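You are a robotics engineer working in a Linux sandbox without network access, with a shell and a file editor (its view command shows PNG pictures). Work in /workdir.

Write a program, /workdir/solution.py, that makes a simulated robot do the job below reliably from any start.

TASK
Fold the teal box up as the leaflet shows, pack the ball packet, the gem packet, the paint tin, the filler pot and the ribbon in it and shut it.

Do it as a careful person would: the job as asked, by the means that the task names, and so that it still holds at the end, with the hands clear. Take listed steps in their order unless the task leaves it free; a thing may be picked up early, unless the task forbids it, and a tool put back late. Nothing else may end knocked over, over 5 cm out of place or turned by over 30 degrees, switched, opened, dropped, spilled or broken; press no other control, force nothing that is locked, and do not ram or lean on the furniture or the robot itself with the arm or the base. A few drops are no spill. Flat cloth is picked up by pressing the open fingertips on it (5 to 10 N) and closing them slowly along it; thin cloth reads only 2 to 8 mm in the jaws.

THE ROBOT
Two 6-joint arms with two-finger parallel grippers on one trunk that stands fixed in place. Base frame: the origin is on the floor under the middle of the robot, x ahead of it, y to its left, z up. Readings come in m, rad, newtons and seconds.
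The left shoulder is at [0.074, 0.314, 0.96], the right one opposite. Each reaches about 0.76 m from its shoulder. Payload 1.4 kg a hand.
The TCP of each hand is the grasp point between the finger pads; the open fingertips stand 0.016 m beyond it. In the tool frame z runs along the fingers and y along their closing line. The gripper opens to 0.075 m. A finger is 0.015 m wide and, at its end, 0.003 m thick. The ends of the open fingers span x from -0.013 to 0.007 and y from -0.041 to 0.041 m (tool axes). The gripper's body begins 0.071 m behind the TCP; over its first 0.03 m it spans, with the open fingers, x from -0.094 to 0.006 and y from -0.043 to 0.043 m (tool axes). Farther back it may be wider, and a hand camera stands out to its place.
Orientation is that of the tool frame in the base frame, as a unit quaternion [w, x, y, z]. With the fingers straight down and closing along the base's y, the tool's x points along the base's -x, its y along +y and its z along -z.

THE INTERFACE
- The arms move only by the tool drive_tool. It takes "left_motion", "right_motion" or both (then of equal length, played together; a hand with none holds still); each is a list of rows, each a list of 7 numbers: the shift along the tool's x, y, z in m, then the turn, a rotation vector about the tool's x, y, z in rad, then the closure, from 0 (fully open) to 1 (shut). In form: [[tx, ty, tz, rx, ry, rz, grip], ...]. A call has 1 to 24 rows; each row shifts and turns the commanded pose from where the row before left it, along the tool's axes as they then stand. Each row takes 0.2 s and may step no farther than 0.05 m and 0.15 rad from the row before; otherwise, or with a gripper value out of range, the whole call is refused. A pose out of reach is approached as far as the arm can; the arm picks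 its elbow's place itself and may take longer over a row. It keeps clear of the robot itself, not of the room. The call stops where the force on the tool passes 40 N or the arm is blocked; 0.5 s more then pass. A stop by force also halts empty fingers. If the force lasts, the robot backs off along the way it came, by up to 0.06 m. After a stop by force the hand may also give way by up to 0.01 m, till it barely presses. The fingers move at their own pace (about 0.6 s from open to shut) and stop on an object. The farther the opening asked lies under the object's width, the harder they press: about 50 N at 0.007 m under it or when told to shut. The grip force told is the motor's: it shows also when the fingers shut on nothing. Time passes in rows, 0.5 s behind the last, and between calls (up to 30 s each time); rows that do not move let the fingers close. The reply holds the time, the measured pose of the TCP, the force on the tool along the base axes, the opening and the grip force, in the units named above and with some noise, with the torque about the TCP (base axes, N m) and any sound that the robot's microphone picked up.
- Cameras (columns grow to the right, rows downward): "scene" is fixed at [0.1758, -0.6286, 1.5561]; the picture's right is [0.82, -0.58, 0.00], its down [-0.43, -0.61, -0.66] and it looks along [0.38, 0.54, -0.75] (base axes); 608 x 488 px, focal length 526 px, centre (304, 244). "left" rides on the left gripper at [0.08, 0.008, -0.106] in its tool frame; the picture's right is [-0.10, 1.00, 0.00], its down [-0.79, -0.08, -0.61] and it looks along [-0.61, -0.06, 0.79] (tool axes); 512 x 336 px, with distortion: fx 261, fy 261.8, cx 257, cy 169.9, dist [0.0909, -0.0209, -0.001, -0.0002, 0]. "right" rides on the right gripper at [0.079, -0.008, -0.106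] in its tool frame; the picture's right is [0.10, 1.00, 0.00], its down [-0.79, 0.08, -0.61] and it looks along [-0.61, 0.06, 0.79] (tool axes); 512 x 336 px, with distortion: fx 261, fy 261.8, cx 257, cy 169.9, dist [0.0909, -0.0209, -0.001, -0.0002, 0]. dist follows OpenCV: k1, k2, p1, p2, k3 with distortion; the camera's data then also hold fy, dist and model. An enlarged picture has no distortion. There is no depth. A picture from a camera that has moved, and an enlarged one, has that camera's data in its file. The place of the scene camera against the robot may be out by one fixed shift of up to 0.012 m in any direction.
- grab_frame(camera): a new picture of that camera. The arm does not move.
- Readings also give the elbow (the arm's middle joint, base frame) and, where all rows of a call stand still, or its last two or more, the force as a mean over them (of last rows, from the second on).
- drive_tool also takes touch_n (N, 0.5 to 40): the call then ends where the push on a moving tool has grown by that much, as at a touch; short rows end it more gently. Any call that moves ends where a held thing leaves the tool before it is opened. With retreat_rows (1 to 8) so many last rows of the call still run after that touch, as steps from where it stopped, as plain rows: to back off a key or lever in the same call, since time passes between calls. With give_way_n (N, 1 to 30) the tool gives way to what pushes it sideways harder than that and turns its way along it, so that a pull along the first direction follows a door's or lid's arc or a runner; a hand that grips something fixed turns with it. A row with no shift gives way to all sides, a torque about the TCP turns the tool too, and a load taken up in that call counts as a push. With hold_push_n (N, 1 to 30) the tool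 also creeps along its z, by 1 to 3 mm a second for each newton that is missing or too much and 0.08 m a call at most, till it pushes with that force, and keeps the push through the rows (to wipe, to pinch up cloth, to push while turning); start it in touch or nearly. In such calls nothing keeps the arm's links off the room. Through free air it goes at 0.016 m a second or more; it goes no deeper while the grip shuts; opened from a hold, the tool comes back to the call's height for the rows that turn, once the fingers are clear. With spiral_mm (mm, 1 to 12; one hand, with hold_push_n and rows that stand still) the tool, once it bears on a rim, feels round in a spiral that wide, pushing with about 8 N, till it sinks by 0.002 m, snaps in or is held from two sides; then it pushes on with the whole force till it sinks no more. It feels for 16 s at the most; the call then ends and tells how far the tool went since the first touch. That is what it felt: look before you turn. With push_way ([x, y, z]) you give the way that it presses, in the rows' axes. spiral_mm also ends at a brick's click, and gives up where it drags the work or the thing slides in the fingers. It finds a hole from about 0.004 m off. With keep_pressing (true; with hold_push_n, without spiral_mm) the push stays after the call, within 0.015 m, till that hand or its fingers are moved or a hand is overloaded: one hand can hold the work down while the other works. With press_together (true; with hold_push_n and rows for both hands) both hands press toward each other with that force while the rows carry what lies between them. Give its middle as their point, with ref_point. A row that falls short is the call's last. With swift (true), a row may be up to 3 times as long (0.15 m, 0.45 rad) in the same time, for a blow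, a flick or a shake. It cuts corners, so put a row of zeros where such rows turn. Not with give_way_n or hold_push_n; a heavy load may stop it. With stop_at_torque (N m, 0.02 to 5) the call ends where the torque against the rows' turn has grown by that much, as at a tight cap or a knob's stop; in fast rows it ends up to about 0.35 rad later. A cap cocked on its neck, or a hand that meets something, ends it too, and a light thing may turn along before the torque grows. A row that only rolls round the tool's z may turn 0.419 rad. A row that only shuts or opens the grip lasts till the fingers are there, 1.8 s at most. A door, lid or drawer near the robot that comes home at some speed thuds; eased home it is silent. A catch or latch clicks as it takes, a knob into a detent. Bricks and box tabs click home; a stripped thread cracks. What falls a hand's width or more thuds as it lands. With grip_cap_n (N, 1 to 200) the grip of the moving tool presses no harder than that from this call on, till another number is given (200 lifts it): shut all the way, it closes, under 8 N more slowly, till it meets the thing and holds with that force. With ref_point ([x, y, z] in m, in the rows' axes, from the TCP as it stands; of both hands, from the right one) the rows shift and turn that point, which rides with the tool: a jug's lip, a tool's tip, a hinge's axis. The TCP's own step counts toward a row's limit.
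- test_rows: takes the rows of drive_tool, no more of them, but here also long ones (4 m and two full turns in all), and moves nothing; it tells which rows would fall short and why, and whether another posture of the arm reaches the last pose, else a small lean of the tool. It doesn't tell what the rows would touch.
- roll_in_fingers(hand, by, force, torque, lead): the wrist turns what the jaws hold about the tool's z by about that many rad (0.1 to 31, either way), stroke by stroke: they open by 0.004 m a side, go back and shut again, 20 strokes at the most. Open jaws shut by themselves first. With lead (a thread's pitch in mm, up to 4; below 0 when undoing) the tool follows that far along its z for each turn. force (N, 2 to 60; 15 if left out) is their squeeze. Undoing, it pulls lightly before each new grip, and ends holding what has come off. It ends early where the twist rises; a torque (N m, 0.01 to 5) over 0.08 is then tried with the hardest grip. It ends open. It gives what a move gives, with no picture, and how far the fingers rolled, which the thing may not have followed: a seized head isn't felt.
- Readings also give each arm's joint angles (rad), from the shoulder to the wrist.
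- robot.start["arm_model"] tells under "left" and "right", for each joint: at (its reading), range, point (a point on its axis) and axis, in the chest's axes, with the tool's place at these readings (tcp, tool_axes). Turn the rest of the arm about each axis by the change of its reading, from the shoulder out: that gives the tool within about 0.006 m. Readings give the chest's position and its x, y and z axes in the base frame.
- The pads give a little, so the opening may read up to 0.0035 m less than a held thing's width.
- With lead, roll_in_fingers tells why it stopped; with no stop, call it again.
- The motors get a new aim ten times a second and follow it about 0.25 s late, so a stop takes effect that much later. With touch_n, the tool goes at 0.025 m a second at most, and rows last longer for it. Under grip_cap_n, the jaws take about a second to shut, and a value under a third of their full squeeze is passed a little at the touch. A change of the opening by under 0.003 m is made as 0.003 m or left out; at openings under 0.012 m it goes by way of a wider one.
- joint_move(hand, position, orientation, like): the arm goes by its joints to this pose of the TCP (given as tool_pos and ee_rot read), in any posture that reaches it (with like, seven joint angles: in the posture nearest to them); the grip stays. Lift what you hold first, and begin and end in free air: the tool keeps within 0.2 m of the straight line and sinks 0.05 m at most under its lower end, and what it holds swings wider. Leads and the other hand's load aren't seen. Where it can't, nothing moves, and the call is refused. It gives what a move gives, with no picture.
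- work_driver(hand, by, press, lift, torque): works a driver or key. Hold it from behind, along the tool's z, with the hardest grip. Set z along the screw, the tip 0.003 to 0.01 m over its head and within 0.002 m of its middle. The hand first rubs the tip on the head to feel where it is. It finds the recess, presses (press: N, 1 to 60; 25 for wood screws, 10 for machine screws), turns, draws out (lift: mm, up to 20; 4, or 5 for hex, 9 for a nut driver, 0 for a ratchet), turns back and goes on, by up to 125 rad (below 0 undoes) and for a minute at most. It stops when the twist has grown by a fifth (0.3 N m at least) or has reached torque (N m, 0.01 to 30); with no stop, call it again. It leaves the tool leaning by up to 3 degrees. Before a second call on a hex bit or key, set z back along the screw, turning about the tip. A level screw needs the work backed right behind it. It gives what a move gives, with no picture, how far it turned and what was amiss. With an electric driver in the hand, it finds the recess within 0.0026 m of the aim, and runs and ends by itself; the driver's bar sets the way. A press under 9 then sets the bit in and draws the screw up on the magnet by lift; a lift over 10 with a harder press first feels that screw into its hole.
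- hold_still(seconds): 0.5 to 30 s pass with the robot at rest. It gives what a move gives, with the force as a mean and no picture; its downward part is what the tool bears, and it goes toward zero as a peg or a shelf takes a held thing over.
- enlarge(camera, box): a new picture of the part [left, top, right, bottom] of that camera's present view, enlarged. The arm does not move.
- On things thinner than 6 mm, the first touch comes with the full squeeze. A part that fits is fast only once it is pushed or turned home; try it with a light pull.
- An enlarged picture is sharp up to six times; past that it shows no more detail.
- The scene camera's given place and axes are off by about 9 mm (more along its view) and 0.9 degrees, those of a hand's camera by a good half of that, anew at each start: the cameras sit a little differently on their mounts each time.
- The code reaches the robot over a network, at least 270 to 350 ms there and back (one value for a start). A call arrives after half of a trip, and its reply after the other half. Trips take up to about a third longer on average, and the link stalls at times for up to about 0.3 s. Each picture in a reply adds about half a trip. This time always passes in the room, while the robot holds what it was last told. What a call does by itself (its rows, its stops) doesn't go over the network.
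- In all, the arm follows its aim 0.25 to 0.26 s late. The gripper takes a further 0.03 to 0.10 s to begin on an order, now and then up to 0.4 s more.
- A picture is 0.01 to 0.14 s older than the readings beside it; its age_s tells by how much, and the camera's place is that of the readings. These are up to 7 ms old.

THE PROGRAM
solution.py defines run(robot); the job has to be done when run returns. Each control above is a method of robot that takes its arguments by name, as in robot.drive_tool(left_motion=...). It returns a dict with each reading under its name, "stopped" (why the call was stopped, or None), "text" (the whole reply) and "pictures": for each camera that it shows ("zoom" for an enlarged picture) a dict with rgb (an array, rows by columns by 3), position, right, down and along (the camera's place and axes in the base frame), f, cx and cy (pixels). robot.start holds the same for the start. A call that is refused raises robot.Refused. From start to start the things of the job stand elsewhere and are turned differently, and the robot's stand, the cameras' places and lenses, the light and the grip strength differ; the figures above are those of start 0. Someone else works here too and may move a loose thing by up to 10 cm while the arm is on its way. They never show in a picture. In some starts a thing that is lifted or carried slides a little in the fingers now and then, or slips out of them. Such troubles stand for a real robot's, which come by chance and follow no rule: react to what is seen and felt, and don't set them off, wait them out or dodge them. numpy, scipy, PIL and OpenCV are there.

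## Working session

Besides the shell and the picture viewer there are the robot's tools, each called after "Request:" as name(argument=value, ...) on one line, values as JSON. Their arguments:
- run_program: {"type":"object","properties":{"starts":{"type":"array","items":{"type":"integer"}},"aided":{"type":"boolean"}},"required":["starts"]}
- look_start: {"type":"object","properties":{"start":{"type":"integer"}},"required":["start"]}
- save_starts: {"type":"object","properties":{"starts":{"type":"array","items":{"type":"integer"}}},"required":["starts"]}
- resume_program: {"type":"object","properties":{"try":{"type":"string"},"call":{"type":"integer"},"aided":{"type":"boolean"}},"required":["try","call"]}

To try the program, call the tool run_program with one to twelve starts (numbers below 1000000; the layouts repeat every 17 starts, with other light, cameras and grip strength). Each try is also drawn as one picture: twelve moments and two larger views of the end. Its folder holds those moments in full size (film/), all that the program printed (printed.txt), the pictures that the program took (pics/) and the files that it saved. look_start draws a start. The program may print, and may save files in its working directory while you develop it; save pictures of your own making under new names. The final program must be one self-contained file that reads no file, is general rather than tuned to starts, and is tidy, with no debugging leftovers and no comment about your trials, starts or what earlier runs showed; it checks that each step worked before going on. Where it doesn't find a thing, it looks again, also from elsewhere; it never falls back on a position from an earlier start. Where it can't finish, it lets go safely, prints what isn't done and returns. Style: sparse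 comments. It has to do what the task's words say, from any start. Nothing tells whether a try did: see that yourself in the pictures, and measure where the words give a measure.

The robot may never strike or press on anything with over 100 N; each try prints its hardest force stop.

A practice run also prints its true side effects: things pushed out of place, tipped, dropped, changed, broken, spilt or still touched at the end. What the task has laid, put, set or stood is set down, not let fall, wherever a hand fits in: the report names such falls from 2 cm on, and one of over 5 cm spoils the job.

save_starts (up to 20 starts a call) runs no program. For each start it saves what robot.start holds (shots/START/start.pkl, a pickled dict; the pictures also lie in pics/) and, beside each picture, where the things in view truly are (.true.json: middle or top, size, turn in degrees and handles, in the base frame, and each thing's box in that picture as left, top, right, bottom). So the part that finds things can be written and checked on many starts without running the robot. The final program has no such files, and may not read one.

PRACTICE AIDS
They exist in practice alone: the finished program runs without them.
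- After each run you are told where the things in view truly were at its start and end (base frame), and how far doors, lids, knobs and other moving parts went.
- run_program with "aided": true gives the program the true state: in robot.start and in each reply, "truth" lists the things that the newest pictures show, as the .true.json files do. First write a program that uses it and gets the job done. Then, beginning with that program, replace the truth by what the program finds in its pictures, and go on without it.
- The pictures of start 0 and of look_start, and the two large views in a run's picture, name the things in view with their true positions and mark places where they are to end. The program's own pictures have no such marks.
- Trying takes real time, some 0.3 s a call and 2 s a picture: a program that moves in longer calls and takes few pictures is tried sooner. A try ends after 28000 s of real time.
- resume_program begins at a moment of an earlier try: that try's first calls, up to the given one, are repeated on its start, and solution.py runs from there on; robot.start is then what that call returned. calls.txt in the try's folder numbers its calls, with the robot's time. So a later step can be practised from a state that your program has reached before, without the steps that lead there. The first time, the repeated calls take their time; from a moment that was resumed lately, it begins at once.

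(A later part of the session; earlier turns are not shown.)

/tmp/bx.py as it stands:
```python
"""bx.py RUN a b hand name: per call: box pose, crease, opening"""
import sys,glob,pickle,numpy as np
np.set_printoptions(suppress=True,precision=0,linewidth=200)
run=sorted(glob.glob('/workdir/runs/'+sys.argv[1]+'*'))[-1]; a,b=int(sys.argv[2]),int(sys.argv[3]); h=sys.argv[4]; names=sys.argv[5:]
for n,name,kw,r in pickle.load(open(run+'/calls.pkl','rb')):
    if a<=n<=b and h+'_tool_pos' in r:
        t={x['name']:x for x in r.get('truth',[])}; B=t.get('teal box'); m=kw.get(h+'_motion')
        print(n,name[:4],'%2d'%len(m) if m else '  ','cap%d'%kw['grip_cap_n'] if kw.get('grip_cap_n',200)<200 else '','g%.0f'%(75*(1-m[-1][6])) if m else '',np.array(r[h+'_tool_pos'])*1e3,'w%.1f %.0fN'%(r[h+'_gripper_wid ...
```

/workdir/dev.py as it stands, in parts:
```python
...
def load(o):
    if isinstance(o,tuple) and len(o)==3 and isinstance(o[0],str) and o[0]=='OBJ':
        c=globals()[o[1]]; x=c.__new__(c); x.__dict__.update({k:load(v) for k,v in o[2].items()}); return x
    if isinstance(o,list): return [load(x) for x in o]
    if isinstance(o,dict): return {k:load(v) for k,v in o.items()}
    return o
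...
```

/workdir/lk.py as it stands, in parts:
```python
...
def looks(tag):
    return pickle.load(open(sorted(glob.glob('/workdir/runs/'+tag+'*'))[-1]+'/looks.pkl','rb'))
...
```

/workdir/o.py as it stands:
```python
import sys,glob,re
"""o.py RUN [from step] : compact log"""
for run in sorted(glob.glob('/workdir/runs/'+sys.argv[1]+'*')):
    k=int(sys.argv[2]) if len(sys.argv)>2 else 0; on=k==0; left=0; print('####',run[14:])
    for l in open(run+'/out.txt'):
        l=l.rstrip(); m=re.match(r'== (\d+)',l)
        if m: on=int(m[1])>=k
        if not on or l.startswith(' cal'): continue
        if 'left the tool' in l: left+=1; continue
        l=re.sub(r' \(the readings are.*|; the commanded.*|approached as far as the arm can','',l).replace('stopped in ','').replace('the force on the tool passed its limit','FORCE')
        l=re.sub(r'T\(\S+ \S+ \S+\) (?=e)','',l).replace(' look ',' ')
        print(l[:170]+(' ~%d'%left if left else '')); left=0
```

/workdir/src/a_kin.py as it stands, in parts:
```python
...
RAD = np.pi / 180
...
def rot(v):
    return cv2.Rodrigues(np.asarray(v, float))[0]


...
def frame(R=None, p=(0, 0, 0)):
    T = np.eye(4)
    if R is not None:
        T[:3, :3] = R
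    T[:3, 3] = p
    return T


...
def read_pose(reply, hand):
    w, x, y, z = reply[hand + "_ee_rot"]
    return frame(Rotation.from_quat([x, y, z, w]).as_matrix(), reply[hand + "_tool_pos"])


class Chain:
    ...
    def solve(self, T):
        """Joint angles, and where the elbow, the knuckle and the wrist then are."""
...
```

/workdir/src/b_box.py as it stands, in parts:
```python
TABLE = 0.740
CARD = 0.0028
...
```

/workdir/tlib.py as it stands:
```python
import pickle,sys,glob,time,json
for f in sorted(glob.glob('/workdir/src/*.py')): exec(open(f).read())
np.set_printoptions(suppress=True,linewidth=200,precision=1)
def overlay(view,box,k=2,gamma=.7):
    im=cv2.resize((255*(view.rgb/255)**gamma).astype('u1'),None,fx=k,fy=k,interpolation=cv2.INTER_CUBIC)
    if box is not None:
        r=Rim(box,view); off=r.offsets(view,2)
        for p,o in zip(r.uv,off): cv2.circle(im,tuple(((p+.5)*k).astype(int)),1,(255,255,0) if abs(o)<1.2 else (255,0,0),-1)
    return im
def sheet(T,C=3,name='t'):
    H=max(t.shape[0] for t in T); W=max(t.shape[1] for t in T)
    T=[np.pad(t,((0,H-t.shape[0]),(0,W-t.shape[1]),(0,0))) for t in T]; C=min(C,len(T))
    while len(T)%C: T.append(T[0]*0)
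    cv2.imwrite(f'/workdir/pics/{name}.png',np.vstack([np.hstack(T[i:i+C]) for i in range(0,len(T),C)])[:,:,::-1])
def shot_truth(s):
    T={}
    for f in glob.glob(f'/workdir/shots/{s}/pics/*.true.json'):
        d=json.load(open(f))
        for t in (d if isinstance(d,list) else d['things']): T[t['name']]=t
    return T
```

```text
truly, at the end (base frame, m): teal box middle [0.369, -0.141, 0.741], turned -180.0 degrees; ball packet middle [0.406, -0.114, 0.753], turned -180.0 degrees; teal box inside top [0.369, -0.142, 0.743], turned -180.0 degrees; gem packet middle [0.328, -0.144, 0.752], turned -180.0 degrees; paint tin middle [0.339, -0.101, 0.753], turned 158.0 degrees; filler pot middle [0.347, -0.193, 0.753], turned 159.0 degrees; ribbon middle [0.403, -0.17, 0.752], turned 173.0 degrees; teal box right back ear middle [0.318, -0.224, 0.768], turned to 89.5 degrees (shut 90.0, open 0.0); teal box back wall middle [0.37, -0.228, 0.768], turned to 87.6 degrees (shut 90.0, open 0.0); teal box left back ear middle [0.422, -0.224, 0.768], turned to 89.5 degrees (shut 90.0, open 0.0); teal box lid middle [0.369, -0.148, 0.793], turned to 93.0 degrees (shut 90.0, open 0.0); teal box right lid wing middle [0.292, -0.145, 0.773], turned to 91.3 degrees (shut 90.0, open 0.0); teal box right side middle [0.288, -0.141, 0.768], turned to 90.9 degrees (shut 90.0, open 0.0); supplies board middle [0.408, 0.164, 0.758], turned -128.0 degrees; teal box left lid wing middle [0.446, -0.144, 0.773], turned to 89.7 degrees (shut 90.0, open 0.0); leaflet middle [0.627, -0.254, 0.873], turned -97.0 degrees
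truly, parts that move: teal box right front ear turns from 90 (shut) to 0 (open) degrees: -0 at the start, -4.5 to 131.5 on the way, 89.6 at the end; teal box front wall turns from 90 (shut) to 0 (open) degrees: -0 at the start, -1.6 to 90.5 on the way, 89.5 at the end; teal box wall top turns from 90 (shut) to 0 (open) degrees: -0 at the start, -0.1 to 96.8 on the way, 83.5 at the end; teal box right side turns from 90 (shut) to 0 (open) degrees: -0 at the start, -0 to 137.7 on the way, 90.9 at the end; teal box inner wall turns from 90 (shut) to 0 (open) degrees: -0 at the start, -0 to 101.7 on the way, 95.7 at the end; teal box left front ear turns from 90 (shut) to 0 (open) degrees: -0 at the start, -25.4 to 130.9 on the way, 89.6 at the end; teal box left side turns from 90 (shut) to 0 (open) degrees: -0 at the start, -0 to 147 on the way, 89.4 at the end; teal box back wall turns from 90 (shut) to 0 (open) degrees: -0 at the start, -1.5 to 87.6 on the way, 87.6 at the end

start 80: the program ran to its end; ended at 2240 s after 950 calls; force stops 0; side effects: none; picture: runs/084_start80/film.png
truly, at the start (base frame, m): teal box middle [0.503, -0.131, 0.741], turned 169.0 degrees; ball packet middle [0.491, 0.269, 0.758], turned 65.0 degrees; teal box inside top [0.503, -0.133, 0.743], turned 169.0 degrees; gem packet middle [0.58, 0.272, 0.757], turned 65.0 degrees; paint tin middle [0.623, 0.165, 0.758], turned 65.0 degrees; filler pot middle [0.656, 0.237, 0.758], turned 65.0 degrees; ribbon middle [0.547, 0.199, 0.757], turned 65.0 degrees; teal box right side middle [0.397, -0.111, 0.741], turned to -0.0 degrees (shut 90.0, open 0.0); teal box right front ear middle [0.417, -0.001, 0.741], turned to -0.0 degrees (shut 90.0, open 0.0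); teal box right back ear middle [0.376, -0.222, 0.741], turned to 0.0 degrees (shut 90.0, open 0.0); teal box front wall middle [0.524, -0.02, 0.741], turned to -0.0 degrees (shut 90.0, open 0.0); teal box back wall middle [0.482, -0.243, 0.741], turned to -0.0 degrees (shut 90.0, open 0.0); teal box wall top middle [0.529, 0.01, 0.741], turned to -0.0 degrees (shut 90.0, open 0.0); teal box right lid wing middle [0.366, -0.334, 0.741], turned to 0.0 degrees (shut 90.0, open 0.0); teal box inner wall middle [0.535, 0.039, 0.741], turned to -0.0 degrees (shut 90.0, open 0.0); teal box lid middle [0.463, -0.349, 0.741], turned to 0.0 degrees (shut 90.0, open 0.0)
truly, at the end (base frame, m): teal box middle [0.406, -0.066, 0.741], turned 179.0 degrees; ball packet middle [0.44, -0.037, 0.753], turned -1.0 degrees; teal box inside top [0.406, -0.068, 0.743], turned 179.0 degrees; gem packet middle [0.358, -0.067, 0.752], turned -1.0 degrees; paint tin middle [0.376, -0.021, 0.753], turned -11.0 degrees; filler pot middle [0.383, -0.119, 0.753], turned -26.0 degrees; ribbon middle [0.429, -0.095, 0.752], turned 80.0 degrees; teal box lid middle [0.405, -0.169, 0.862], turned to 52.7 degrees (shut 90.0, open 0.0); teal box right lid wing middle [0.328, -0.147, 0.861], turned to 89.1 degrees (shut 90.0, open 0.0); teal box lid flap middle [0.406, -0.137, 0.958], turned to 29.2 degrees (shut 90.0, open 0.0); teal box back wall middle [0.405, -0.17, 0.762], turned to 49.8 degrees (shut 90.0, open 0.0); teal box right back ear middle [0.353, -0.149, 0.768], turned to 88.5 degrees (shut 90.0, open 0.0); teal box left lid wing middle [0.483, -0.149, 0.861], turned to 89.6 degrees (shut 90.0, open 0.0); supplies board middle [0.553, 0.241, 0.758], turned 65.0 degrees; teal box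 left back ear middle [0.458, -0.151, 0.768], turned to 88.1 degrees (shut 90.0, open 0.0)
truly, parts that move: teal box right side turns from 90 (shut) to 0 (open) degrees: -0 at the start, -0 to 129.2 on the way, 90.1 at the end; teal box right front ear turns from 90 (shut) to 0 (open) degrees: -0 at the start, -1.5 to 129.9 on the way, 89.6 at the end; teal box right back ear turns from 90 (shut) to 0 (open) degrees: 0 at the start, -0.4 to 149.3 on the way, 88.5 at the end; teal box front wall turns from 90 (shut) to 0 (open) degrees: -0 at the start, -4.5 to 90.5 on the way, 89.5 at the end; teal box back wall turns from 90 (shut) to 0 (open) degrees: -0 at the start, -0.5 to 88.7 on the way, 49.8 at the end; teal box wall top turns from 90 (shut) to 0 (open) degrees: -0 at the start, -0.1 to 97.1 on the way, 81.2 at the end; teal box right lid wing turns from 90 (shut) to 0 (open) degrees: 0 at the start, 0 to 152.7 on the way, 89.1 at the end; teal box inner wall turns from 90 (shut) to 0 (open) degrees: -0 at the start, -0 to 99.9 on the way, 97.9 at the end

start 82: the program ran to its end; ended at 1805 s after 867 calls; force stops 1, the hardest at 40 N; side effects: none; picture: runs/084_start82/film.png
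truly, at the start (base frame, m): teal box middle [0.4, -0.221, 0.741], turned 176.0 degrees; ball packet middle [0.499, 0.128, 0.758], turned -136.0 degrees; teal box inside top [0.4, -0.222, 0.743], turned 176.0 degrees; gem packet middle [0.415, 0.158, 0.757], turned -136.0 degrees; paint tin middle [0.415, 0.274, 0.758], turned -136.0 degrees; filler pot middle [0.357, 0.218, 0.758], turned -136.0 degrees; ribbon middle [0.473, 0.213, 0.757], turned -136.0 degrees; teal box right front ear middle [0.299, -0.102, 0.741], turned to -0.0 degrees (shut 90.0, open 0.0); teal box front wall middle [0.407, -0.108, 0.741], turned to -0.0 degrees (shut 90.0, open 0.0); teal box wall top middle [0.409, -0.078, 0.741], turned to -0.0 degrees (shut 90.0, open 0.0); teal box inner wall middle [0.411, -0.048, 0.741], turned to -0.0 degrees (shut 90.0, open 0.0); teal box right side middle [0.292, -0.214, 0.741], turned to -0.0 degrees (shut 90.0, open 0.0); teal box left front ear middle [0.515, -0.115, 0.741], turned to -0.0 degrees (shut 90.0, open 0.0); teal box right back ear middle [0.285, -0.326, 0.741], turned to 0.0 degrees (shut 90.0, open 0.0); teal box left side middle [0.508, -0.227, 0.741], turned to -0.0 degrees (shut 90.0, open 0.0); teal box back wall middle [0.393, -0.334, 0.741], turned to -0.0 degrees (shut 90.0, open 0.0)
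truly, at the end (base frame, m): teal box middle [0.354, -0.099, 0.741], turned 180.0 degrees; ball packet middle [0.388, -0.072, 0.753], turned 180.0 degrees; teal box inside top [0.354, -0.101, 0.743], turned 180.0 degrees; gem packet middle [0.315, -0.102, 0.752], turned 179.0 degrees; paint tin middle [0.323, -0.057, 0.753], turned 134.0 degrees; filler pot middle [0.33, -0.152, 0.753], turned 149.0 degrees; ribbon middle [0.38, -0.119, 0.752], turned 134.0 degrees; teal box right back ear middle [0.301, -0.182, 0.768], turned to 89.5 degrees (shut 90.0, open 0.0); teal box back wall middle [0.353, -0.186, 0.768], turned to 87.7 degrees (shut 90.0, open 0.0); teal box left back ear middle [0.406, -0.182, 0.768], turned to 89.6 degrees (shut 90.0, open 0.0); supplies board middle [0.452, 0.177, 0.758], turned -136.0 degrees; teal box lid middle [0.354, -0.106, 0.791], turned to 94.5 degrees (shut 90.0, open 0.0); teal box right lid wing middle [0.277, -0.103, 0.77], turned to 90.0 degrees (shut 90.0, open 0.0); teal box right side middle [0.272, -0.098, 0.768], turned to 89.8 degrees (shut 90.0, open 0.0); teal box left lid wing middle [0.431, -0.104, 0.77], turned to 89.4 degrees (shut 90.0, open 0.0)
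truly, parts that move: teal box right front ear turns from 90 (shut) to 0 (open) degrees: -0 at the start, -1 to 130.3 on the way, 89.6 at the end; teal box front wall turns from 90 (shut) to 0 (open) degrees: -0 at the start, -3.7 to 90.5 on the way, 89.5 at the end; teal box wall top turns from 90 (shut) to 0 (open) degrees: -0 at the start, -0.1 to 98.9 on the way, 81.9 at the end; teal box inner wall turns from 90 (shut) to 0 (open) degrees: -0 at the start, -0 to 100.7 on the way, 97.2 at the end; teal box right side turns from 90 (shut) to 0 (open) degrees: -0 at the start, -0 to 128 on the way, 89.8 at the end; teal box left front ear turns from 90 (shut) to 0 (open) degrees: -0 at the start, -21.9 to 131.1 on the way, 89.6 at the end; teal box right back ear turns from 90 (shut) to 0 (open) degrees: 0 at the start, 0 to 148.8 on the way, 89.5 at the end; teal box left side turns from 90 (shut) to 0 (open) degrees: -0 at the start, -0 to 145.7 on the way, 89.7 at the end

start 83: the program ran to its end; ended at 1780 s after 854 calls; force stops 0; side effects: none; picture: runs/084_start83/film.png
truly, at the start (base frame, m): teal box middle [0.363, -0.133, 0.741], turned -164.0 degrees; ball packet middle [0.441, 0.253, 0.758], turned 125.0 degrees; teal box inside top [0.364, -0.134, 0.743], turned -164.0 degrees; gem packet middle [0.483, 0.331, 0.757], turned 125.0 degrees; paint tin middle [0.597, 0.313, 0.758], turned 125.0 degrees; filler pot middle [0.551, 0.379, 0.758], turned 125.0 degrees; ribbon middle [0.529, 0.266, 0.757], turned 125.0 degrees; teal box right front ear middle [0.228, -0.054, 0.741], turned to -0.0 degrees (shut 90.0, open 0.0); teal box front wall middle [0.332, -0.024, 0.741], turned to -0.0 degrees (shut 90.0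, open 0.0); teal box wall top middle [0.324, 0.005, 0.741], turned to -0.0 degrees (shut 90.0, open 0.0); teal box inner wall middle [0.316, 0.033, 0.741], turned to -0.0 degrees (shut 90.0, open 0.0); teal box right side middle [0.259, -0.163, 0.741], turned to -0.0 degrees (shut 90.0, open 0.0); teal box left front ear middle [0.436, 0.005, 0.741], turned to -0.0 degrees (shut 90.0, open 0.0); teal box left side middle [0.467, -0.103, 0.741], turned to -0.0 degrees (shut 90.0, open 0.0); teal box right back ear middle [0.291, -0.271, 0.741], turned to 0.0 degrees (shut 90.0, open 0.0); teal box back wall middle [0.395, -0.242, 0.741], turned to -0.0 degrees (shut 90.0, open 0.0)
truly, at the end (base frame, m): teal box middle [0.413, -0.049, 0.741], turned -179.0 degrees; ball packet middle [0.453, -0.024, 0.753], turned 179.0 degrees; teal box inside top [0.413, -0.05, 0.743], turned -179.0 degrees; gem packet middle [0.377, -0.054, 0.752], turned 179.0 degrees; paint tin middle [0.383, -0.011, 0.753], turned 36.0 degrees; filler pot middle [0.392, -0.102, 0.753], turned 21.0 degrees; ribbon middle [0.447, -0.074, 0.752], turned 51.0 degrees; supplies board middle [0.496, 0.292, 0.758], turned 125.0 degrees; teal box right back ear middle [0.362, -0.133, 0.768], turned to 89.5 degrees (shut 90.0, open 0.0); teal box back wall middle [0.414, -0.136, 0.768], turned to 87.7 degrees (shut 90.0, open 0.0); teal box left back ear middle [0.466, -0.132, 0.768], turned to 89.5 degrees (shut 90.0, open 0.0)
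truly, parts that move: teal box right front ear turns from 90 (shut) to 0 (open) degrees: -0 at the start, -1 to 130.7 on the way, 89.6 at the end; teal box front wall turns from 90 (shut) to 0 (open) degrees: -0 at the start, -4.4 to 90.7 on the way, 89.6 at the end; teal box wall top turns from 90 (shut) to 0 (open) degrees: -0 at the start, -0.1 to 91.5 on the way, 79.2 at the end; teal box inner wall turns from 90 (shut) to 0 (open) degrees: -0 at the start, -0 to 109.3 on the way, 99.8 at the end; teal box right side turns from 90 (shut) to 0 (open) degrees: -0 at the start, -0 to 129.5 on the way, 89.6 at the end; teal box left front ear turns from 90 (shut) to 0 (open) degrees: -0 at the start, -2 to 131.1 on the way, 89.6 at the end; teal box left side turns from 90 (shut) to 0 (open) degrees: -0 at the start, -0 to 131.2 on the way, 88.7 at the end; teal box right back ear turns from 90 (shut) to 0 (open) degrees: 0 at the start, -1 to 147.7 on the way, 89.5 at the end

start 84: the program ran to its end; ended at 1782 s after 843 calls; force stops 1, the hardest at 40 N; side effects: none; picture: runs/084_start84/film.png
truly, at the start (base frame, m): teal box middle [0.497, -0.162, 0.741], turned 164.0 degrees; ball packet middle [0.517, 0.182, 0.758], turned -109.0 degrees; teal box inside top [0.497, -0.164, 0.743], turned 164.0 degrees; gem packet middle [0.429, 0.17, 0.757], turned -109.0 degrees; paint tin middle [0.376, 0.272, 0.758], turned -109.0 degrees; filler pot middle [0.35, 0.196, 0.758], turned -109.0 degrees; ribbon middle [0.454, 0.246, 0.757], turned -109.0 degrees; teal box right side middle [0.393, -0.131, 0.741], turned to -0.0 degrees (shut 90.0, open 0.0); teal box right front ear middle [0.425, -0.024, 0.741], turned to -0.0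 degrees (shut 90.0, open 0.0); teal box right back ear middle [0.362, -0.239, 0.741], turned to 0.0 degrees (shut 90.0, open 0.0); teal box front wall middle [0.529, -0.053, 0.741], turned to -0.0 degrees (shut 90.0, open 0.0); teal box wall top middle [0.538, -0.025, 0.741], turned to -0.0 degrees (shut 90.0, open 0.0); teal box back wall middle [0.465, -0.271, 0.741], turned to -0.0 degrees (shut 90.0, open 0.0); teal box inner wall middle [0.546, 0.004, 0.741], turned to -0.0 degrees (shut 90.0, open 0.0); teal box right lid wing middle [0.34, -0.35, 0.741], turned to 0.0 degrees (shut 90.0, open 0.0); teal box left side middle [0.601, -0.193, 0.741], turned to -0.0 degrees (shut 90.0, open 0.0)
truly, at the end (base frame, m): teal box middle [0.402, -0.047, 0.741], turned -178.0 degrees; ball packet middle [0.436, -0.016, 0.753], turned -178.0 degrees; teal box inside top [0.402, -0.049, 0.743], turned -178.0 degrees; gem packet middle [0.361, -0.053, 0.752], turned 2.0 degrees; paint tin middle [0.364, -0.006, 0.753], turned 163.0 degrees; filler pot middle [0.381, -0.099, 0.753], turned 178.0 degrees; ribbon middle [0.432, -0.076, 0.752], turned -92.0 degrees; supplies board middle [0.453, 0.204, 0.758], turned -109.0 degrees; teal box right back ear middle [0.353, -0.132, 0.768], turned to 89.5 degrees (shut 90.0, open 0.0); teal box back wall middle [0.406, -0.135, 0.768], turned to 87.7 degrees (shut 90.0, open 0.0); teal box left back ear middle [0.458, -0.128, 0.768], turned to 89.6 degrees (shut 90.0, open 0.0)
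truly, parts that move: teal box right side turns from 90 (shut) to 0 (open) degrees: -0 at the start, -0 to 130.9 on the way, 89.5 at the end; teal box right front ear turns from 90 (shut) to 0 (open) degrees: -0 at the start, -1.5 to 130.2 on the way, 89.6 at the end; teal box right back ear turns from 90 (shut) to 0 (open) degrees: 0 at the start, 0 to 148.6 on the way, 89.5 at the end; teal box front wall turns from 90 (shut) to 0 (open) degrees: -0 at the start, -3.1 to 90.5 on the way, 89.5 at the end; teal box wall top turns from 90 (shut) to 0 (open) degrees: -0 at the start, -0.1 to 97.1 on the way, 81.9 at the end; teal box back wall turns from 90 (shut) to 0 (open) degrees: -0 at the start, -1.1 to 88.3 on the way, 87.7 at the end; teal box inner wall turns from 90 (shut) to 0 (open) degrees: -0 at the start, -0 to 100.9 on the way, 97.2 at the end; teal box right lid wing turns from 90 (shut) to 0 (open) degrees: 0 at the start, 0 to 156 on the way, 91.1 at the end

start 85: the program ran to its end; ended at 1928 s after 930 calls; force stops 0; side effects: none; picture: runs/084_start85/film.png
truly, at the start (base frame, m): teal box middle [0.507, -0.121, 0.741], turned 179.0 degrees; ball packet middle [0.526, 0.318, 0.758], turned 34.0 degrees; teal box inside top [0.507, -0.123, 0.743], turned 179.0 degrees; gem packet middle [0.605, 0.275, 0.757], turned 34.0 degrees; paint tin middle [0.586, 0.161, 0.758], turned 34.0 degrees; filler pot middle [0.652, 0.206, 0.758], turned 34.0 degrees; ribbon middle [0.539, 0.23, 0.757], turned 34.0 degrees; teal box right front ear middle [0.401, -0.007, 0.741], turned to -0.0 degrees (shut 90.0, open 0.0); teal box right side middle [0.399, -0.119, 0.741], turned to -0.0 degrees (shut 90.0, open 0.0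); teal box right back ear middle [0.397, -0.232, 0.741], turned to 0.0 degrees (shut 90.0, open 0.0); teal box front wall middle [0.509, -0.008, 0.741], turned to -0.0 degrees (shut 90.0, open 0.0); teal box wall top middle [0.509, 0.022, 0.741], turned to -0.0 degrees (shut 90.0, open 0.0); teal box inner wall middle [0.51, 0.051, 0.741], turned to -0.0 degrees (shut 90.0, open 0.0); supplies board middle [0.565, 0.262, 0.758], turned 34.0 degrees; teal box back wall middle [0.505, -0.234, 0.741], turned to -0.0 degrees (shut 90.0, open 0.0); teal box right lid wing middle [0.406, -0.344, 0.741], turned to 0.0 degrees (shut 90.0, open 0.0)
truly, at the end (base frame, m): teal box middle [0.417, -0.024, 0.741], turned -178.0 degrees; ball packet middle [0.457, 0.006, 0.753], turned 2.0 degrees; teal box inside top [0.417, -0.026, 0.743], turned -178.0 degrees; gem packet middle [0.379, -0.028, 0.752], turned 1.0 degrees; paint tin middle [0.386, 0.013, 0.753], turned -40.0 degrees; filler pot middle [0.397, -0.082, 0.753], turned -40.0 degrees; ribbon middle [0.445, -0.049, 0.752], turned -55.0 degrees; supplies board middle [0.565, 0.262, 0.758], turned 34.0 degrees; teal box right back ear middle [0.367, -0.109, 0.768], turned to 89.5 degrees (shut 90.0, open 0.0); teal box back wall middle [0.419, -0.112, 0.768], turned to 87.7 degrees (shut 90.0, open 0.0)
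truly, parts that move: teal box right front ear turns from 90 (shut) to 0 (open) degrees: -0 at the start, -9.5 to 131 on the way, 89.6 at the end; teal box right side turns from 90 (shut) to 0 (open) degrees: -0 at the start, -0 to 139.2 on the way, 89.5 at the end; teal box right back ear turns from 90 (shut) to 0 (open) degrees: 0 at the start, -9.5 to 148.3 on the way, 89.5 at the end; teal box front wall turns from 90 (shut) to 0 (open) degrees: -0 at the start, -1.7 to 90.5 on the way, 89.6 at the end; teal box wall top turns from 90 (shut) to 0 (open) degrees: -0 at the start, -0.1 to 97.5 on the way, 80.2 at the end; teal box inner wall turns from 90 (shut) to 0 (open) degrees: -0 at the start, -0.3 to 107.3 on the way, 99 at the end; teal box back wall turns from 90 (shut) to 0 (open) degrees: -0 at the start, -1.1 to 88 on the way, 87.7 at the end; teal box right lid wing turns from 90 (shut) to 0 (open) degrees: 0 at the start, 0 to 154.1 on the way, 90 at the end
```

```bash
cd /workdir; cp -r src old/src_084; python3 o.py 084 | grep -E "####|Trouble|broken|GAVE|Traceback" | uniq -c | cut -c5-120; python3 o.py 084_start80 10 | sed 's/T([^)]*)//; s/ nw.*//' | head -60
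```

```text
  1 #### 084_start70
  1 #### 084_start71
  1 A pinch is broken off: row 2 (right hand): FORCE at 40 N
  1 Trouble with the side walls: the box has been moved
  1 #### 084_start72
  1 A pinch is broken off: the card isn't in the fingers
  1 #### 084_start73
  1 Trouble with the paint tin: it has slipped ~1
  1 Trouble with the paint tin: the box can't be made out
  1 Trouble with packing: the paint tin doesn't stay in its place
  3 Trouble with the ball packet: the box can't be made out
  5 Trouble with the filler pot: the box can't be made out
  1 Trouble with packing: the filler pot doesn't get into the box
  2 Trouble with the filler pot: the box can't be made out
  1 Traceback (most recent call last):
  1 #### 084_start74
  1 #### 084_start77
  1 A pinch is broken off: the card isn't in the fingers
  1 Trouble with the side walls: the box has been moved
  3 A pinch is broken off: the card isn't in the fingers
  1 Trouble with the paint tin: it has slipped ~1
  1 #### 084_start79
  1 #### 084_start80
  1 Trouble with the side walls: the box has been moved
  3 A pinch is broken off: the card isn't in the fingers
  5 Trouble with shutting the lid: the box can't be made out
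  1 GAVE UP
  1 #### 084_start82
  1 A pinch is broken off: row 1 (right hand): FORCE at 40 N
  1 Trouble with the side walls: the box has been moved
  1 A pinch is broken off: the card isn't in the fingers
  1 #### 084_start83
  1 A pinch is broken off: the card isn't in the fingers
  1 #### 084_start84
  1 Trouble with the inner wall: row 3 (left hand): FORCE at 40 N
  1 A pinch is broken off: the card isn't in the fingers
  1 #### 084_start85
  2 A pinch is broken off: the card isn't in the fingers
#### 084_start80
== 10 shutting the lid #806 t=1703
  #816 steady [-43.8  79.2  51.9]  top 81 inner 98 nbe 87 fbe 87
 #829 r n119 0.90 e(-5 -7 0.0 z-0.2) back 21/? lid 3/-0 flap 66/62
  #829 prop  top 81 inner 98 flap 62
  #840 lag -0.0  top 81 inner 98 lid 63 flap 62
  #844 tuck (66, 0, 66, 34)  top 81 inner 98 lid 64 flap 68
  #847 tuck (67, -4, 83, 28)  top 81 inner 98 lid 69 flap 77 fw 91
  #850 tuck (69, -7, 100, 25)  top 81 inner 98 lid 73 flap 103
  #853 tuck (71, -9, 114, 25)  top 81 inner 98 lid 81 flap 108
  #856 tuck (74, -10, 117, 24)  top 81 inner 98 lid 80 flap 76
  #859 tuck (78, -10, 117, 24)  top 81 inner 98 lid 84 flap 60 fw 90
  #862 tuck (82, -10, 116, 20)  top 81 inner 98 lid 84 flap 55 fw 90
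  #862 lag -0.0116  top 81 inner 98 lid 84 flap 55 fw 90
  #865 tuck (84, -10, 113, 18)  top 81 inner 98 lid 84 flap 52 fw 90
  #868 lag 0.0025  top 81 inner 98 lid 85 flap 48 fw 90
  #870 lag 0.0026  top 81 inner 98 lid 86 flap 40 fw 90
  #872 lag 0.007  top 81 inner 98 lid 87 flap 28 fw 90
  #874 lag 0.0092  top 81 inner 98 lid 88 flap 21 fw 90
 #883 r n197 0.73 UNSHOWN e(4 -9 -0.8 z-0.9) back 45/? lid 57/53 flap 49/29
 #883 r n59 0.65 BAD e(-5 -4 3.5 z0.2) lid 87/53 flap 89/29
 #885 r n171 0.85 UNSHOWN e(1 -6 -0.6 z-0.8) back 49/50 lid 54/53 flap 49/29
 #885 r n91 0.57 BAD e(1 -8 -0.3 z0.3) back 88/50 lid 87/53 flap 89/29
 #886 s n148 0.95 UNSHOWN e(-1 -2 0.2 z-3.4) back 49/50 lid 58/53 flap 44/29
 #888 r n186 0.78 UNSHOWN e(1 -8 -0.3 z-0.1) back 51/50 lid 53/53 flap 49/29
 #888 r n146 0.61 UNSHOWN e(2 -2 -0.5 z-2.6) back 88/50 lid 92/53 flap 89/29
 #890 r n187 0.67 UNSHOWN e(3 -8 -0.4 z-0.9) back 52/50 lid 50/53 flap 47/29
 #890 r n141 0.69 e(2 -9 -0.5 z-0.1) back 88/50 lid 92/53 flap 89/29
 #891 s n150 0.96 UNSHOWN e(-0 -2 0.0 z-3.9) back 50/50 lid 57/53 flap 44/29
Trouble with shutting the lid: the box can't be made out
 #897 r n189 0.68 UNSHOWN e(4 -8 -0.5 z-0.8) back 51/50 lid 51/53 flap 49/29
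 #897 r n140 0.68 e(3 -9 -0.6 z-0.3) back 88/50 lid 92/53 flap 89/29
 #899 r n188 0.79 UNSHOWN e(1 -8 -0.3 z-0.2) back 50/50 lid 54/53 flap 48/29
 #899 r n147 0.61 UNSHOWN e(2 -2 -0.4 z-2.4) back 88/50 lid 92/53 flap 89/29
 #900 s n149 0.95 UNSHOWN e(-1 -2 0.2 z-3.6) back 50/50 lid 56/53 flap 43/29
 #902 r n186 0.79 UNSHOWN e(1 -8 -0.3 z0.1) back 50/50 lid 53/53 flap 48/29
 #902 r n149 0.61 UNSHOWN e(2 -2 -0.4 z-2.6) back 88/50 lid 92/53 flap 89/29
 #904 r n189 0.66 UNSHOWN e(3 -8 -0.4 z-0.8) back 52/50 lid 50/53 flap 46/29
 #904 r n141 0.69 e(2 -9 -0.5 z0.1) back 88/50 lid 92/53 flap 89/29
 #905 s n150 0.96 UNSHOWN e(-1 -2 0.1 z-3.7) back 50/50 lid 56/53 flap 43/29
Trouble with shutting the lid: the box can't be made out
 #911 r n188 0.70 UNSHOWN e(2 -9 -0.4 z-0.6) back 52/50 lid 50/53 flap 49/29
 #911 r n140 0.69 e(2 -9 -0.5 z0.2) back 88/50 lid 92/53 flap 89/29
 #913 r n191 0.79 UNSHOWN e(1 -8 -0.3 z-0.1) back 50/50 lid 54/53 flap 47/29
 #913 r n150 0.62 UNSHOWN e(2 -3 -0.4 z-2.4) back 88/50 lid 92/53 flap 89/29
 #914 s n151 0.96 UNSHOWN e(-1 -2 0.2 z-3.9) back 50/50 lid 56/53 flap 43/29
 #916 r n192 0.79 UNSHOWN e(1 -8 -0.3 z0.1) back 50/50 lid 54/53 flap 47/29
 #916 r n152 0.63 UNSHOWN e(2 -2 -0.5 z-2.4) back 88/50 lid 92/53 flap 89/29
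 #918 r n179 0.67 UNSHOWN e(3 -8 -0.4 z-0.8) back 51/50 lid 51/53 flap 49/29
 #918 r n141 0.69 e(2 -9 -0.4 z-0.1) back 88/50 lid 92/53 flap 89/29
 #919 s n150 0.96 UNSHOWN e(-1 -1 0.1 z-3.8) back 49/50 lid 57/53 flap 43/29
Trouble with shutting the lid: the box can't be made out
 #925 r n190 0.67 UNSHOWN e(3 -8 -0.5 z-0.4) back 51/50 lid 51/53 flap 47/29
 #925 r n142 0.68 e(3 -9 -0.6 z-0.4) back 88/50 lid 92/53 flap 89/29
 #927 r n198 0.83 UNSHOWN e(1 -8 -0.3 z-0.2) back 50/50 lid 54/53 flap 47/29
 #927 r n150 0.63 UNSHOWN e(2 -3 -0.5 z-2.3) back 88/50 lid 92/53 flap 89/29
 #928 s n149 0.95 UNSHOWN e(-0 -2 0.1 z-4.1) back 50/50 lid 57/53 flap 44/29
 #930 r n192 0.81 UNSHOWN e(1 -8 -0.3 z-0.4) back 50/50 lid 54/53 flap 49/29
 #930 r n150 0.62 UNSHOWN e(2 -3 -0.4 z-2.3) back 88/50 lid 92/53 flap 89/29
 #932 r n188 0.69 UNSHOWN e(2 -8 -0.3 z-0.7) back 52/50 lid 50/53 flap 48/29
```

```bash
cd /workdir && python3 o.py 084_start73 9 | sed 's/T([^)]*).*//' | head -50
```

```text
#### 084_start73
== 9 packing #555 t=1193
  #563 ball packet 0.99 z8 [20. -5.]
  #567 close ball packet 0.8267 [0. 0.] 
  planned ball packet [38. 26.]
  #587 ball packet 1.00 seat [37. 27.] true in box (37 28 12) yaw 0 tilt 0
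  #590 gem packet 0.98 z8 [20. -5.]
  #593 close gem packet 0.9777 [-1.  0.] 
  planned gem packet [-42.  -4.]
  #613 gem packet 1.00 seat [-43.  -3.] true in box (-43 -4 11) yaw 1 tilt 0
  #616 paint tin 1.00 z8 [19. -6.]
  #620 close paint tin 0.8 [ 1. -5.] 
Trouble with the paint tin: it has slipped ~1
  planned paint tin [-30.  41.]
  #635 no paint tin (span 0.04)
  #637 paint tin 0.66 seat [-25.  53.] true in box (-24 52 12) yaw -54 tilt 0
  #639 paint tin 0.83 seat [-18.  50.] true in box (-24 52 12) yaw -54 tilt 0
  #641 no paint tin (span 0.03)
  #643 paint tin 0.66 seat [-24.  54.] true in box (-24 52 12) yaw -54 tilt 0
  #645 paint tin 0.83 seat [-20.  50.] true in box (-24 52 12) yaw -54 tilt 0
  #647 paint tin 0.71 seat [-22.  48.] true in box (-24 52 12) yaw -54 tilt 0
  #651 close paint tin 0.5061 [-2. -2.] 
  #654 paint tin 0.68 seat [-23.  46.] true in box (-23 52 12) yaw -54 tilt 0
  #658 close paint tin 0.3768 [ 0. -2.] 
 #665 l n132 0.96 UNSHOWN e(17 -8 0.2 z0.8) top 80/86 inner 99/94 nbe 97/87 fbe 90/87
 #667 l n139 0.91 UNSHOWN e(18 -15 0.2 z-0.1) top 80/86 inner 99/94 nbe 100/87 fbe 56/87
 #669 l n135 0.94 UNSHOWN e(18 -7 0.2 z-0.7) top 80/86 inner 99/94 nbe 88/87 fbe 99/87
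 #671 l n193 0.93 UNSHOWN e(18 -9 0.3 z0.9) top 80/86 inner 99/94 nbe 91/87 fbe 59/87
 #673 l n291 0.93 UNSHOWN e(19 -7 0.1 z1.2) top 80/86 inner 99/94 nbe 101/87 nw 90/94 fbe 96/87
 #675 l n240 0.90 UNSHOWN e(20 -6 0.4 z0.7) top 80/86 inner 99/94 nbe 80/87 fbe 98/87
 #677 l n184 0.96 UNSHOWN e(18 -7 0.2 z-0.1) top 80/86 inner 99/94 nbe 100/87 fbe 50/87
 #678 s n227 0.83 UNSHOWN e(16 -1 0.2 z-2.1) top 80/86 inner 99/94 nbe 73/87 fbe 73/87
 #680 l n137 0.94 UNSHOWN e(17 -15 -0.1 z-0.1) top 80/86 inner 99/94 nbe 100/87 fbe 72/87
 #682 l n137 0.96 UNSHOWN e(18 -7 0.2 z-0.4) top 80/86 inner 99/94 nbe 88/87 fbe 100/87
 #684 l n189 0.92 UNSHOWN e(19 -9 0.3 z1.0) top 80/86 inner 99/94 nbe 91/87 fbe 50/87
 #686 l n293 0.94 UNSHOWN e(19 -8 0.2 z1.7) top 80/86 inner 99/94 nbe 96/87 fbe 69/87
 #688 l n240 0.89 UNSHOWN e(21 -6 0.4 z0.5) top 80/86 inner 99/94 nbe 73/87 fbe 96/87
 #690 l n179 0.93 UNSHOWN e(18 -7 0.1 z0.2) top 80/86 inner 99/94 nbe 78/87 fbe 87/87
 #691 s n227 0.82 UNSHOWN e(16 -1 0.2 z-2.0) top 80/86 inner 99/94 nbe 73/87 fbe 73/87
Trouble with the paint tin: the box can't be made out
  planned paint tin [-21.  36.]
 #702 l n146 0.92 UNSHOWN e(18 -8 -0.1 z-0.5) top 80/86 inner 99/94 nbe 94/87 fbe 89/87
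  #703 paint tin 0.74 seat [33. 13.] true in box (-25 49 12) yaw -49 tilt 0
  #705 no paint tin (span 0.03)
  #707 paint tin 0.67 seat [-23.  44.] true in box (-25 49 12) yaw -49 tilt 0
  #709 paint tin 0.66 seat [-22.  35.] true in box (-25 49 12) yaw -49 tilt 0
  #712 paint tin 0.94 seat [-19.  43.] true in box (-25 49 12) yaw -49 tilt 0
  #714 paint tin 0.68 seat [-17.  39.] true in box (-25 49 12) yaw -49 tilt 0
  #718 close paint tin 0.522 [  5. -11.] 
  #721 paint tin 0.71 seat [-10.  30.] true in box (-25 49 12) yaw -49 tilt 0
```

```bash
cd /workdir && python3 /tmp/bx.py 084_start80 836 860 right "back wall" lid "lid flap" | sed 's/(array([^)]*), [-0-9]*, [0-9]*)//' | cut -c1-120; python3 o.py 084 10 | grep -E "####|tuck \((66|67|69|71|74|78|82|84)" | sed -E 's/.*tuck \(([0-9]+),.* lid ([0-9]+) flap ([0-9]+).*/\1:\2,\3/' | tr '\n' ' ' | sed 's/####/\n/g'
```

```text
836 driv  5  g75 [ 429. -294.  837.] w75.0 0N [-2. -1.  3.]  [None, -0.5, 61.6] 
837 driv  1  g75 [ 428. -291.  834.] w75.0 0N [ 2. -1.  0.]  [None, -0.5, 61.6] 
838 driv 24  g75 [423. -55. 962.] w75.0 0N [-4. -2. -1.]  [None, 15.6, 61.6] 
839 driv 10  g75 [417.  37. 879.] w75.0 0N [-5. -5. -0.]  [None, 61.6, 61.6] 
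840 driv  1  g75 [417.  38. 875.] w75.0 0N [-3. -4.  0.]  [None, 63.0, 61.6] 
841 driv  1  g75 [418.  36. 876.] w75.0 0N [3. 2. 2.]  [None, 62.6, 61.6] 
842 driv  4  g66 [425.  23. 871.] w66.0 0N [-3. -3. -0.]  [None, 61.7, 62.9] 
843 driv  1  g66 [428.  22. 872.] w66.0 0N [6. 6. 2.]  [None, 61.7, 65.4] 
844 driv  1  g66 [430.  20. 869.] w66.0 0N [-2. -0.  1.]  [None, 64.1, 67.8] 
845 driv  2  g55 [432.  16. 870.] w55.1 1N [5. 4. 1.]  [None, 68.1, 75.5] 
846 driv  1  g55 [431.  16. 869.] w55.1 0N [4. 4. 1.]  [None, 68.6, 76.7] 
847 driv  1  g55 [431.  17. 868.] w55.1 0N [3. 2. 1.]  [None, 68.8, 77.0] 
848 driv  2  g48 [430.  11. 865.] w48.3 2N [-4. -2. -1.]  [None, 69.2, 96.1] 
849 driv  1  g48 [430.  12. 854.] w48.3 1N [2. 2. 2.]  [None, 72.7, 102.8] 
850 driv  1  g48 [430.  12. 853.] w48.4 2N [-2.  0.  2.]  [None, 73.1, 102.7] 
851 driv  2  g46 [429.  11. 854.] w45.7 2N [3. 3. 2.]  [None, 73.0, 109.2] 
852 driv  1  g46 [428.  15. 840.] w45.6 2N [1. 5. 4.]  [None, 79.1, 109.1] 
853 driv  1  g46 [428.  15. 835.] w45.6 2N [2. 7. 3.]  [None, 81.2, 108.3] 
854 driv  2  g45 [424.   7. 844.] w45.4 1N [2. 5. 1.]  [None, 78.6, 92.2] 
855 driv  2  g45 [418.  -6. 838.] w45.7 1N [-5. -2. 11.]  [None, 79.5, 75.8] 
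856 driv  1  g45 [418.  -5. 838.] w45.7 2N [ 2.  2. 12.]  [None, 79.5, 75.7] 
857 driv  4  g52 [418.  -5. 833.] w51.8 0N [-1.  0. -0.]  [None, 81.7, 69.7] 
858 driv  1  g52 [417.  -3. 827.] w51.9 1N [5. 6. 2.]  [None, 84.3, 61.9] 
859 driv  1  g52 [417.  -2. 826.] w51.8 1N [0. 1. 1.]  [None, 84.3, 60.3] 
860 driv  2  g51 [421.   4. 824.] w51.8 0N [4. 4. 2.]  [None, 83.9, 56.8] 

 084_start70 66:62,70 67:68,80 69:70,101 71:72,106 74:75,110 78:79,110 82:81,111 84:83,110 
 084_start71 66:60,72 67:63,85 69:69,100 71:72,106 74:75,106 78:78,107 82:82,108 84:83,107 
 084_start72 66:64,69 67:68,79 69:70,97 71:72,105 74:74,110 78:78,113 82:81,112 84:82,111 
 084_start73 
 084_start74 66:62,67 67:66,79 69:69,102 71:71,106 74:74,105 78:78,101 82:82,101 84:83,100 
 084_start77 66:61,68 67:67,78 69:70,96 71:72,101 74:75,99 78:78,109 82:80,109 84:82,108 
 084_start79 66:62,71 67:68,82 69:70,99 71:72,103 74:75,108 78:79,112 82:81,112 84:83,111 
 084_start80 66:64,68 67:69,77 69:73,103 71:81,108 74:80,76 78:84,60 82:84,55 84:84,52 
 084_start82 66:62,70 67:67,80 69:70,96 71:72,103 74:75,110 78:78,113 82:80,113 84:82,112 
 084_start83 66:62,71 67:69,80 69:70,96 71:72,102 74:75,107 78:78,113 82:80,113 84:82,112 
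 084_start84 66:61,69 67:69,78 69:70,96 71:72,101 74:75,104 78:78,109 82:80,109 84:83,108 
 084_start85 66:61,70 67:68,81 69:70,99 71:72,105 74:75,107 78:78,109 82:78,109 84:82,108 
```

```bash
cd /workdir && cat > /tmp/tk3.py <<'E'
import sys,re
exec(open('/workdir/tlib.py').read())
for run in sorted(glob.glob('/workdir/runs/'+sys.argv[1]+'*')):
    try: n0=pickle.load(open(run+'/state10.pkl','rb'))[0]
    except Exception as e: continue
    L=pickle.load(open(run+'/looks.pkl','rb'))
    T=[(int(m[1]),eval(m[2]),m[3]) for m in re.finditer(r'#(\d+) tuck (\([^)]*\)).* (lid \d+ flap \d+)',open(run+'/out.txt').read())][:8]
    if not T: continue
    def e(l):
        tb=l['T']['teal box']; P=l['fit'][0]; return '%d%s(%.0f %.1f %.1f n%d)'%(l['n']-n0,l['cam'][0],*((P[:3,3]-[*tb['centre'][:2],TABLE+CARD/2])*1e3),l['fit'][2])
    A=[l for l in L if l['n']<T[0][0] and l['fit'][4]]
    print(run[14:],T[3][2],'|',e([l for l in A if l['n']<n0][-1]),' '.join(e(l) for l in A[-3:]))
E
python3 /tmp/tk3.py 084
```

```text
084_start70 lid 72 flap 106 | -1l(-15 2.9 -0.4 n141) 22r(-20 -1.5 -0.7 n134) 25r(-15 -0.4 2.3 n98) 28r(-18 4.1 -4.0 n190)
084_start71 lid 72 flap 106 | -1l(9 -4.7 -0.7 n138) 37r(2 -4.3 0.7 n123) 40r(5 -2.7 -0.1 n86) 43r(7 2.8 -1.0 n111)
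084_start72 lid 72 flap 105 | -1l(1 3.6 -0.2 n154) 22r(-7 -0.4 -0.1 n129) 26r(-2 1.0 1.3 n100) 29r(-3 4.6 -0.2 n224)
084_start74 lid 71 flap 106 | -1l(-21 -2.7 -0.1 n161) 23r(-34 -5.0 -0.2 n112) 26r(-26 -1.9 -0.1 n100) 29r(-26 0.9 -4.4 n179)
084_start77 lid 72 flap 101 | -1l(-1 -8.4 -0.8 n156) 23r(-8 -8.7 -0.5 n131) 27r(-1 -7.3 1.3 n107) 30r(-3 -4.2 0.3 n229)
084_start79 lid 72 flap 103 | -1l(-9 -4.2 -0.2 n139) 22r(-16 -3.6 0.1 n125) 25r(-12 -4.3 0.3 n95) 28r(-11 3.2 -2.9 n204)
084_start80 lid 81 flap 108 | -1l(1 -5.6 0.0 n150) 23r(-5 -7.2 -0.2 n119) 26r(3 -5.0 1.3 n91) 29r(-1 -1.7 -2.3 n184)
084_start82 lid 72 flap 103 | -1l(3 -6.7 0.1 n139) 22r(-5 -6.7 -1.4 n117) 25r(-0 -4.6 1.6 n87) 28r(-2 -1.7 -0.2 n163)
084_start83 lid 72 flap 102 | -1l(-17 4.9 -0.3 n150) 22r(-27 3.1 -0.9 n121) 25r(-21 7.9 0.7 n95) 28r(-23 8.3 -4.6 n200)
084_start84 lid 72 flap 101 | -1l(-8 -2.0 -0.0 n147) 21r(-16 -4.4 -0.1 n116) 24r(-8 -1.5 1.8 n80) 27r(-13 0.7 -0.6 n180)
084_start85 lid 72 flap 105 | -1l(-2 -5.3 -0.9 n163) 22r(-9 -5.1 -0.8 n126) 25r(-0 -4.7 1.3 n92) 28r(-4 -1.3 -1.3 n208)
```

```bash
cd /workdir && cat > /tmp/tq.py <<'E'
import sys,re
exec(open('/workdir/tlib.py').read()); exec(open('/workdir/dev.py').read().split("class Spy")[0])
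run=glob.glob('/workdir/runs/'+sys.argv[1]+'*')[0]; a,b=int(sys.argv[2]),int(sys.argv[3])
n0,k,J=pickle.load(open(run+'/state10.pkl','rb')); J=load(J); h=J.hands[1]; told=h.told
for n,name,kw,r in pickle.load(open(run+'/calls.pkl','rb')):
    if n<=n0: continue
    for row in kw.get('right_motion',[]): told=told@frame(rot(row[3:6]),row[:3])
    if r.get('stopped') or name=='joint_move': told=read_pose(r,'right')
    if a<=n<=b and 'right_tool_pos' in r:
        P=read_pose(r,'right'); q=h.chain.solve(P)[0]; qt=h.chain.solve(told)[0]; t={x['name']:x for x in r['truth']}; g=lambda k:t.get('teal box '+k,{}).get('now')
        print(n,'told',(told[:3,3]*1e3).round(),'read',(P[:3,3]*1e3).round(),'qt',(qt/RAD).round(1),'dq',((qt-q)/RAD).round(1),g('lid'),g('lid flap'))
E
python3 /tmp/tq.py 084_start80 841 860; grep -n "69, -7" runs/084_start84/out.txt | cut -c1-30
```

```text
841 told [419.  35. 873.] read [418.  36. 876.] qt [39.9 55.5 46.7 69.5 90.3 37.9] dq [-0.1  0.3  0.1 -0.1  0.3  0.1] 62.6 61.6
842 told [429.  21. 866.] read [425.  23. 871.] qt [39.3 60.5 38.7 75.5 94.1 36.8] dq [-0.2  1.6 -1.9  1.   0.9 -0.1] 61.7 62.9
843 told [432.  17. 866.] read [428.  22. 872.] qt [39.  60.6 38.4 75.5 94.8 36.6] dq [-0.4  0.9 -0.6  0.   1.1 -0.1] 61.7 65.4
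844 told [434.  15. 867.] read [430.  20. 869.] qt [38.8 60.  39.4 74.8 95.2 36.5] dq [-0.3  0.9 -1.2  0.7  1.2 -0.3] 64.1 67.8
845 told [434.  12. 863.] read [432.  16. 870.] qt [39.6 64.5 31.6 80.7 98.3 37. ] dq [ 0.   2.6 -3.3  2.2  1.7  0.1] 68.1 75.5
846 told [430.  10. 862.] read [431.  16. 869.] qt [39.9 65.2 30.6 82.2 98.9 37.2] dq [-0.   1.7 -1.7  1.9  1.5 -0. ] 68.6 76.7
847 told [429.  10. 862.] read [431.  17. 868.] qt [39.9 65.2 30.8 82.2 98.8 37.1] dq [ 0.   1.3 -0.8  1.6  1.5 -0.1] 68.8 77.0
848 told [425.  -6. 856.] read [430.  11. 865.] qt [ 40.   65.9  31.2  84.9 102.4  37.2] dq [-0.5  1.   0.7  2.6  1.6 -0.6] 69.2 96.1
849 told [417. -11. 841.] read [430.  12. 854.] qt [ 39.9  69.5  28.3  87.8 101.6  37. ] dq [-0.6  2.   0.4  4.3  1.3 -0.6] 72.7 102.8
850 told [417. -10. 841.] read [430.  12. 853.] qt [ 39.9  69.5  28.3  87.8 101.2  37. ] dq [-0.6  1.4  1.3  3.9  1.1 -0.8] 73.1 102.7
851 told [420. -10. 851.] read [429.  11. 854.] qt [ 40.2  65.   34.4  83.8 102.7  37.3] dq [-0.5  0.2  1.2  3.6  1.8 -0.6] 73.0 109.2
852 told [414. -16. 820.] read [428.  15. 840.] qt [ 40.2  72.3  28.3  87.8 103.   37.2] dq [-0.9  4.1 -1.9  6.9  2.  -1. ] 79.1 109.1
853 told [416. -18. 820.] read [428.  15. 835.] qt [ 40.   72.3  28.3  87.8 103.2  36.9] dq [-1.1  3.6 -1.8  7.   2.4 -1.2] 81.2 108.3
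854 told [421. -12. 845.] read [424.   7. 844.] qt [ 40.3  66.7  32.8  84.5 104.   37.3] dq [-0.7  0.3 -0.1  3.2  1.9 -1.2] 78.6 92.2
855 told [408. -23. 796.] read [418.  -6. 838.] qt [ 40.3  75.5  28.3  87.8 104.   37. ] dq [-0.4  6.1 -0.8  1.5  1.1 -0.6] 79.5 75.8
856 told [406. -20. 796.] read [418.  -5. 838.] qt [ 40.6  75.5  28.3  87.8 103.3  37.5] dq [-0.3  5.5  0.5  0.8  0.4 -0.2] 79.5 75.7
857 told [422.  -6. 834.] read [418.  -5. 833.] qt [ 40.5  68.8  31.   84.2 103.3  37.4] dq [-0.3 -1.3  2.2 -2.   0.5 -0.2] 81.7 69.7
858 told [415.  -8. 818.] read [417.  -3. 827.] qt [ 40.7  72.4  28.3  86.3 102.7  37.8] dq [-0.2  2.1 -1.5  1.3  0.3 -0. ] 84.3 61.9
859 told [416.  -5. 817.] read [417.  -2. 826.] qt [ 40.8  72.4  28.3  85.8 102.4  38. ] dq [-0.1  1.9 -1.4  1.   0.2 -0. ] 84.3 60.3
860 told [425.   5. 825.] read [421.   4. 824.] qt [ 41.   69.7  30.8  81.6 102.4  38.3] dq [-0.1 -0.6  0.8 -1.3  0.1  0.2] 83.9 56.8
100:  #808 tuck (69, -7, 100, 
```

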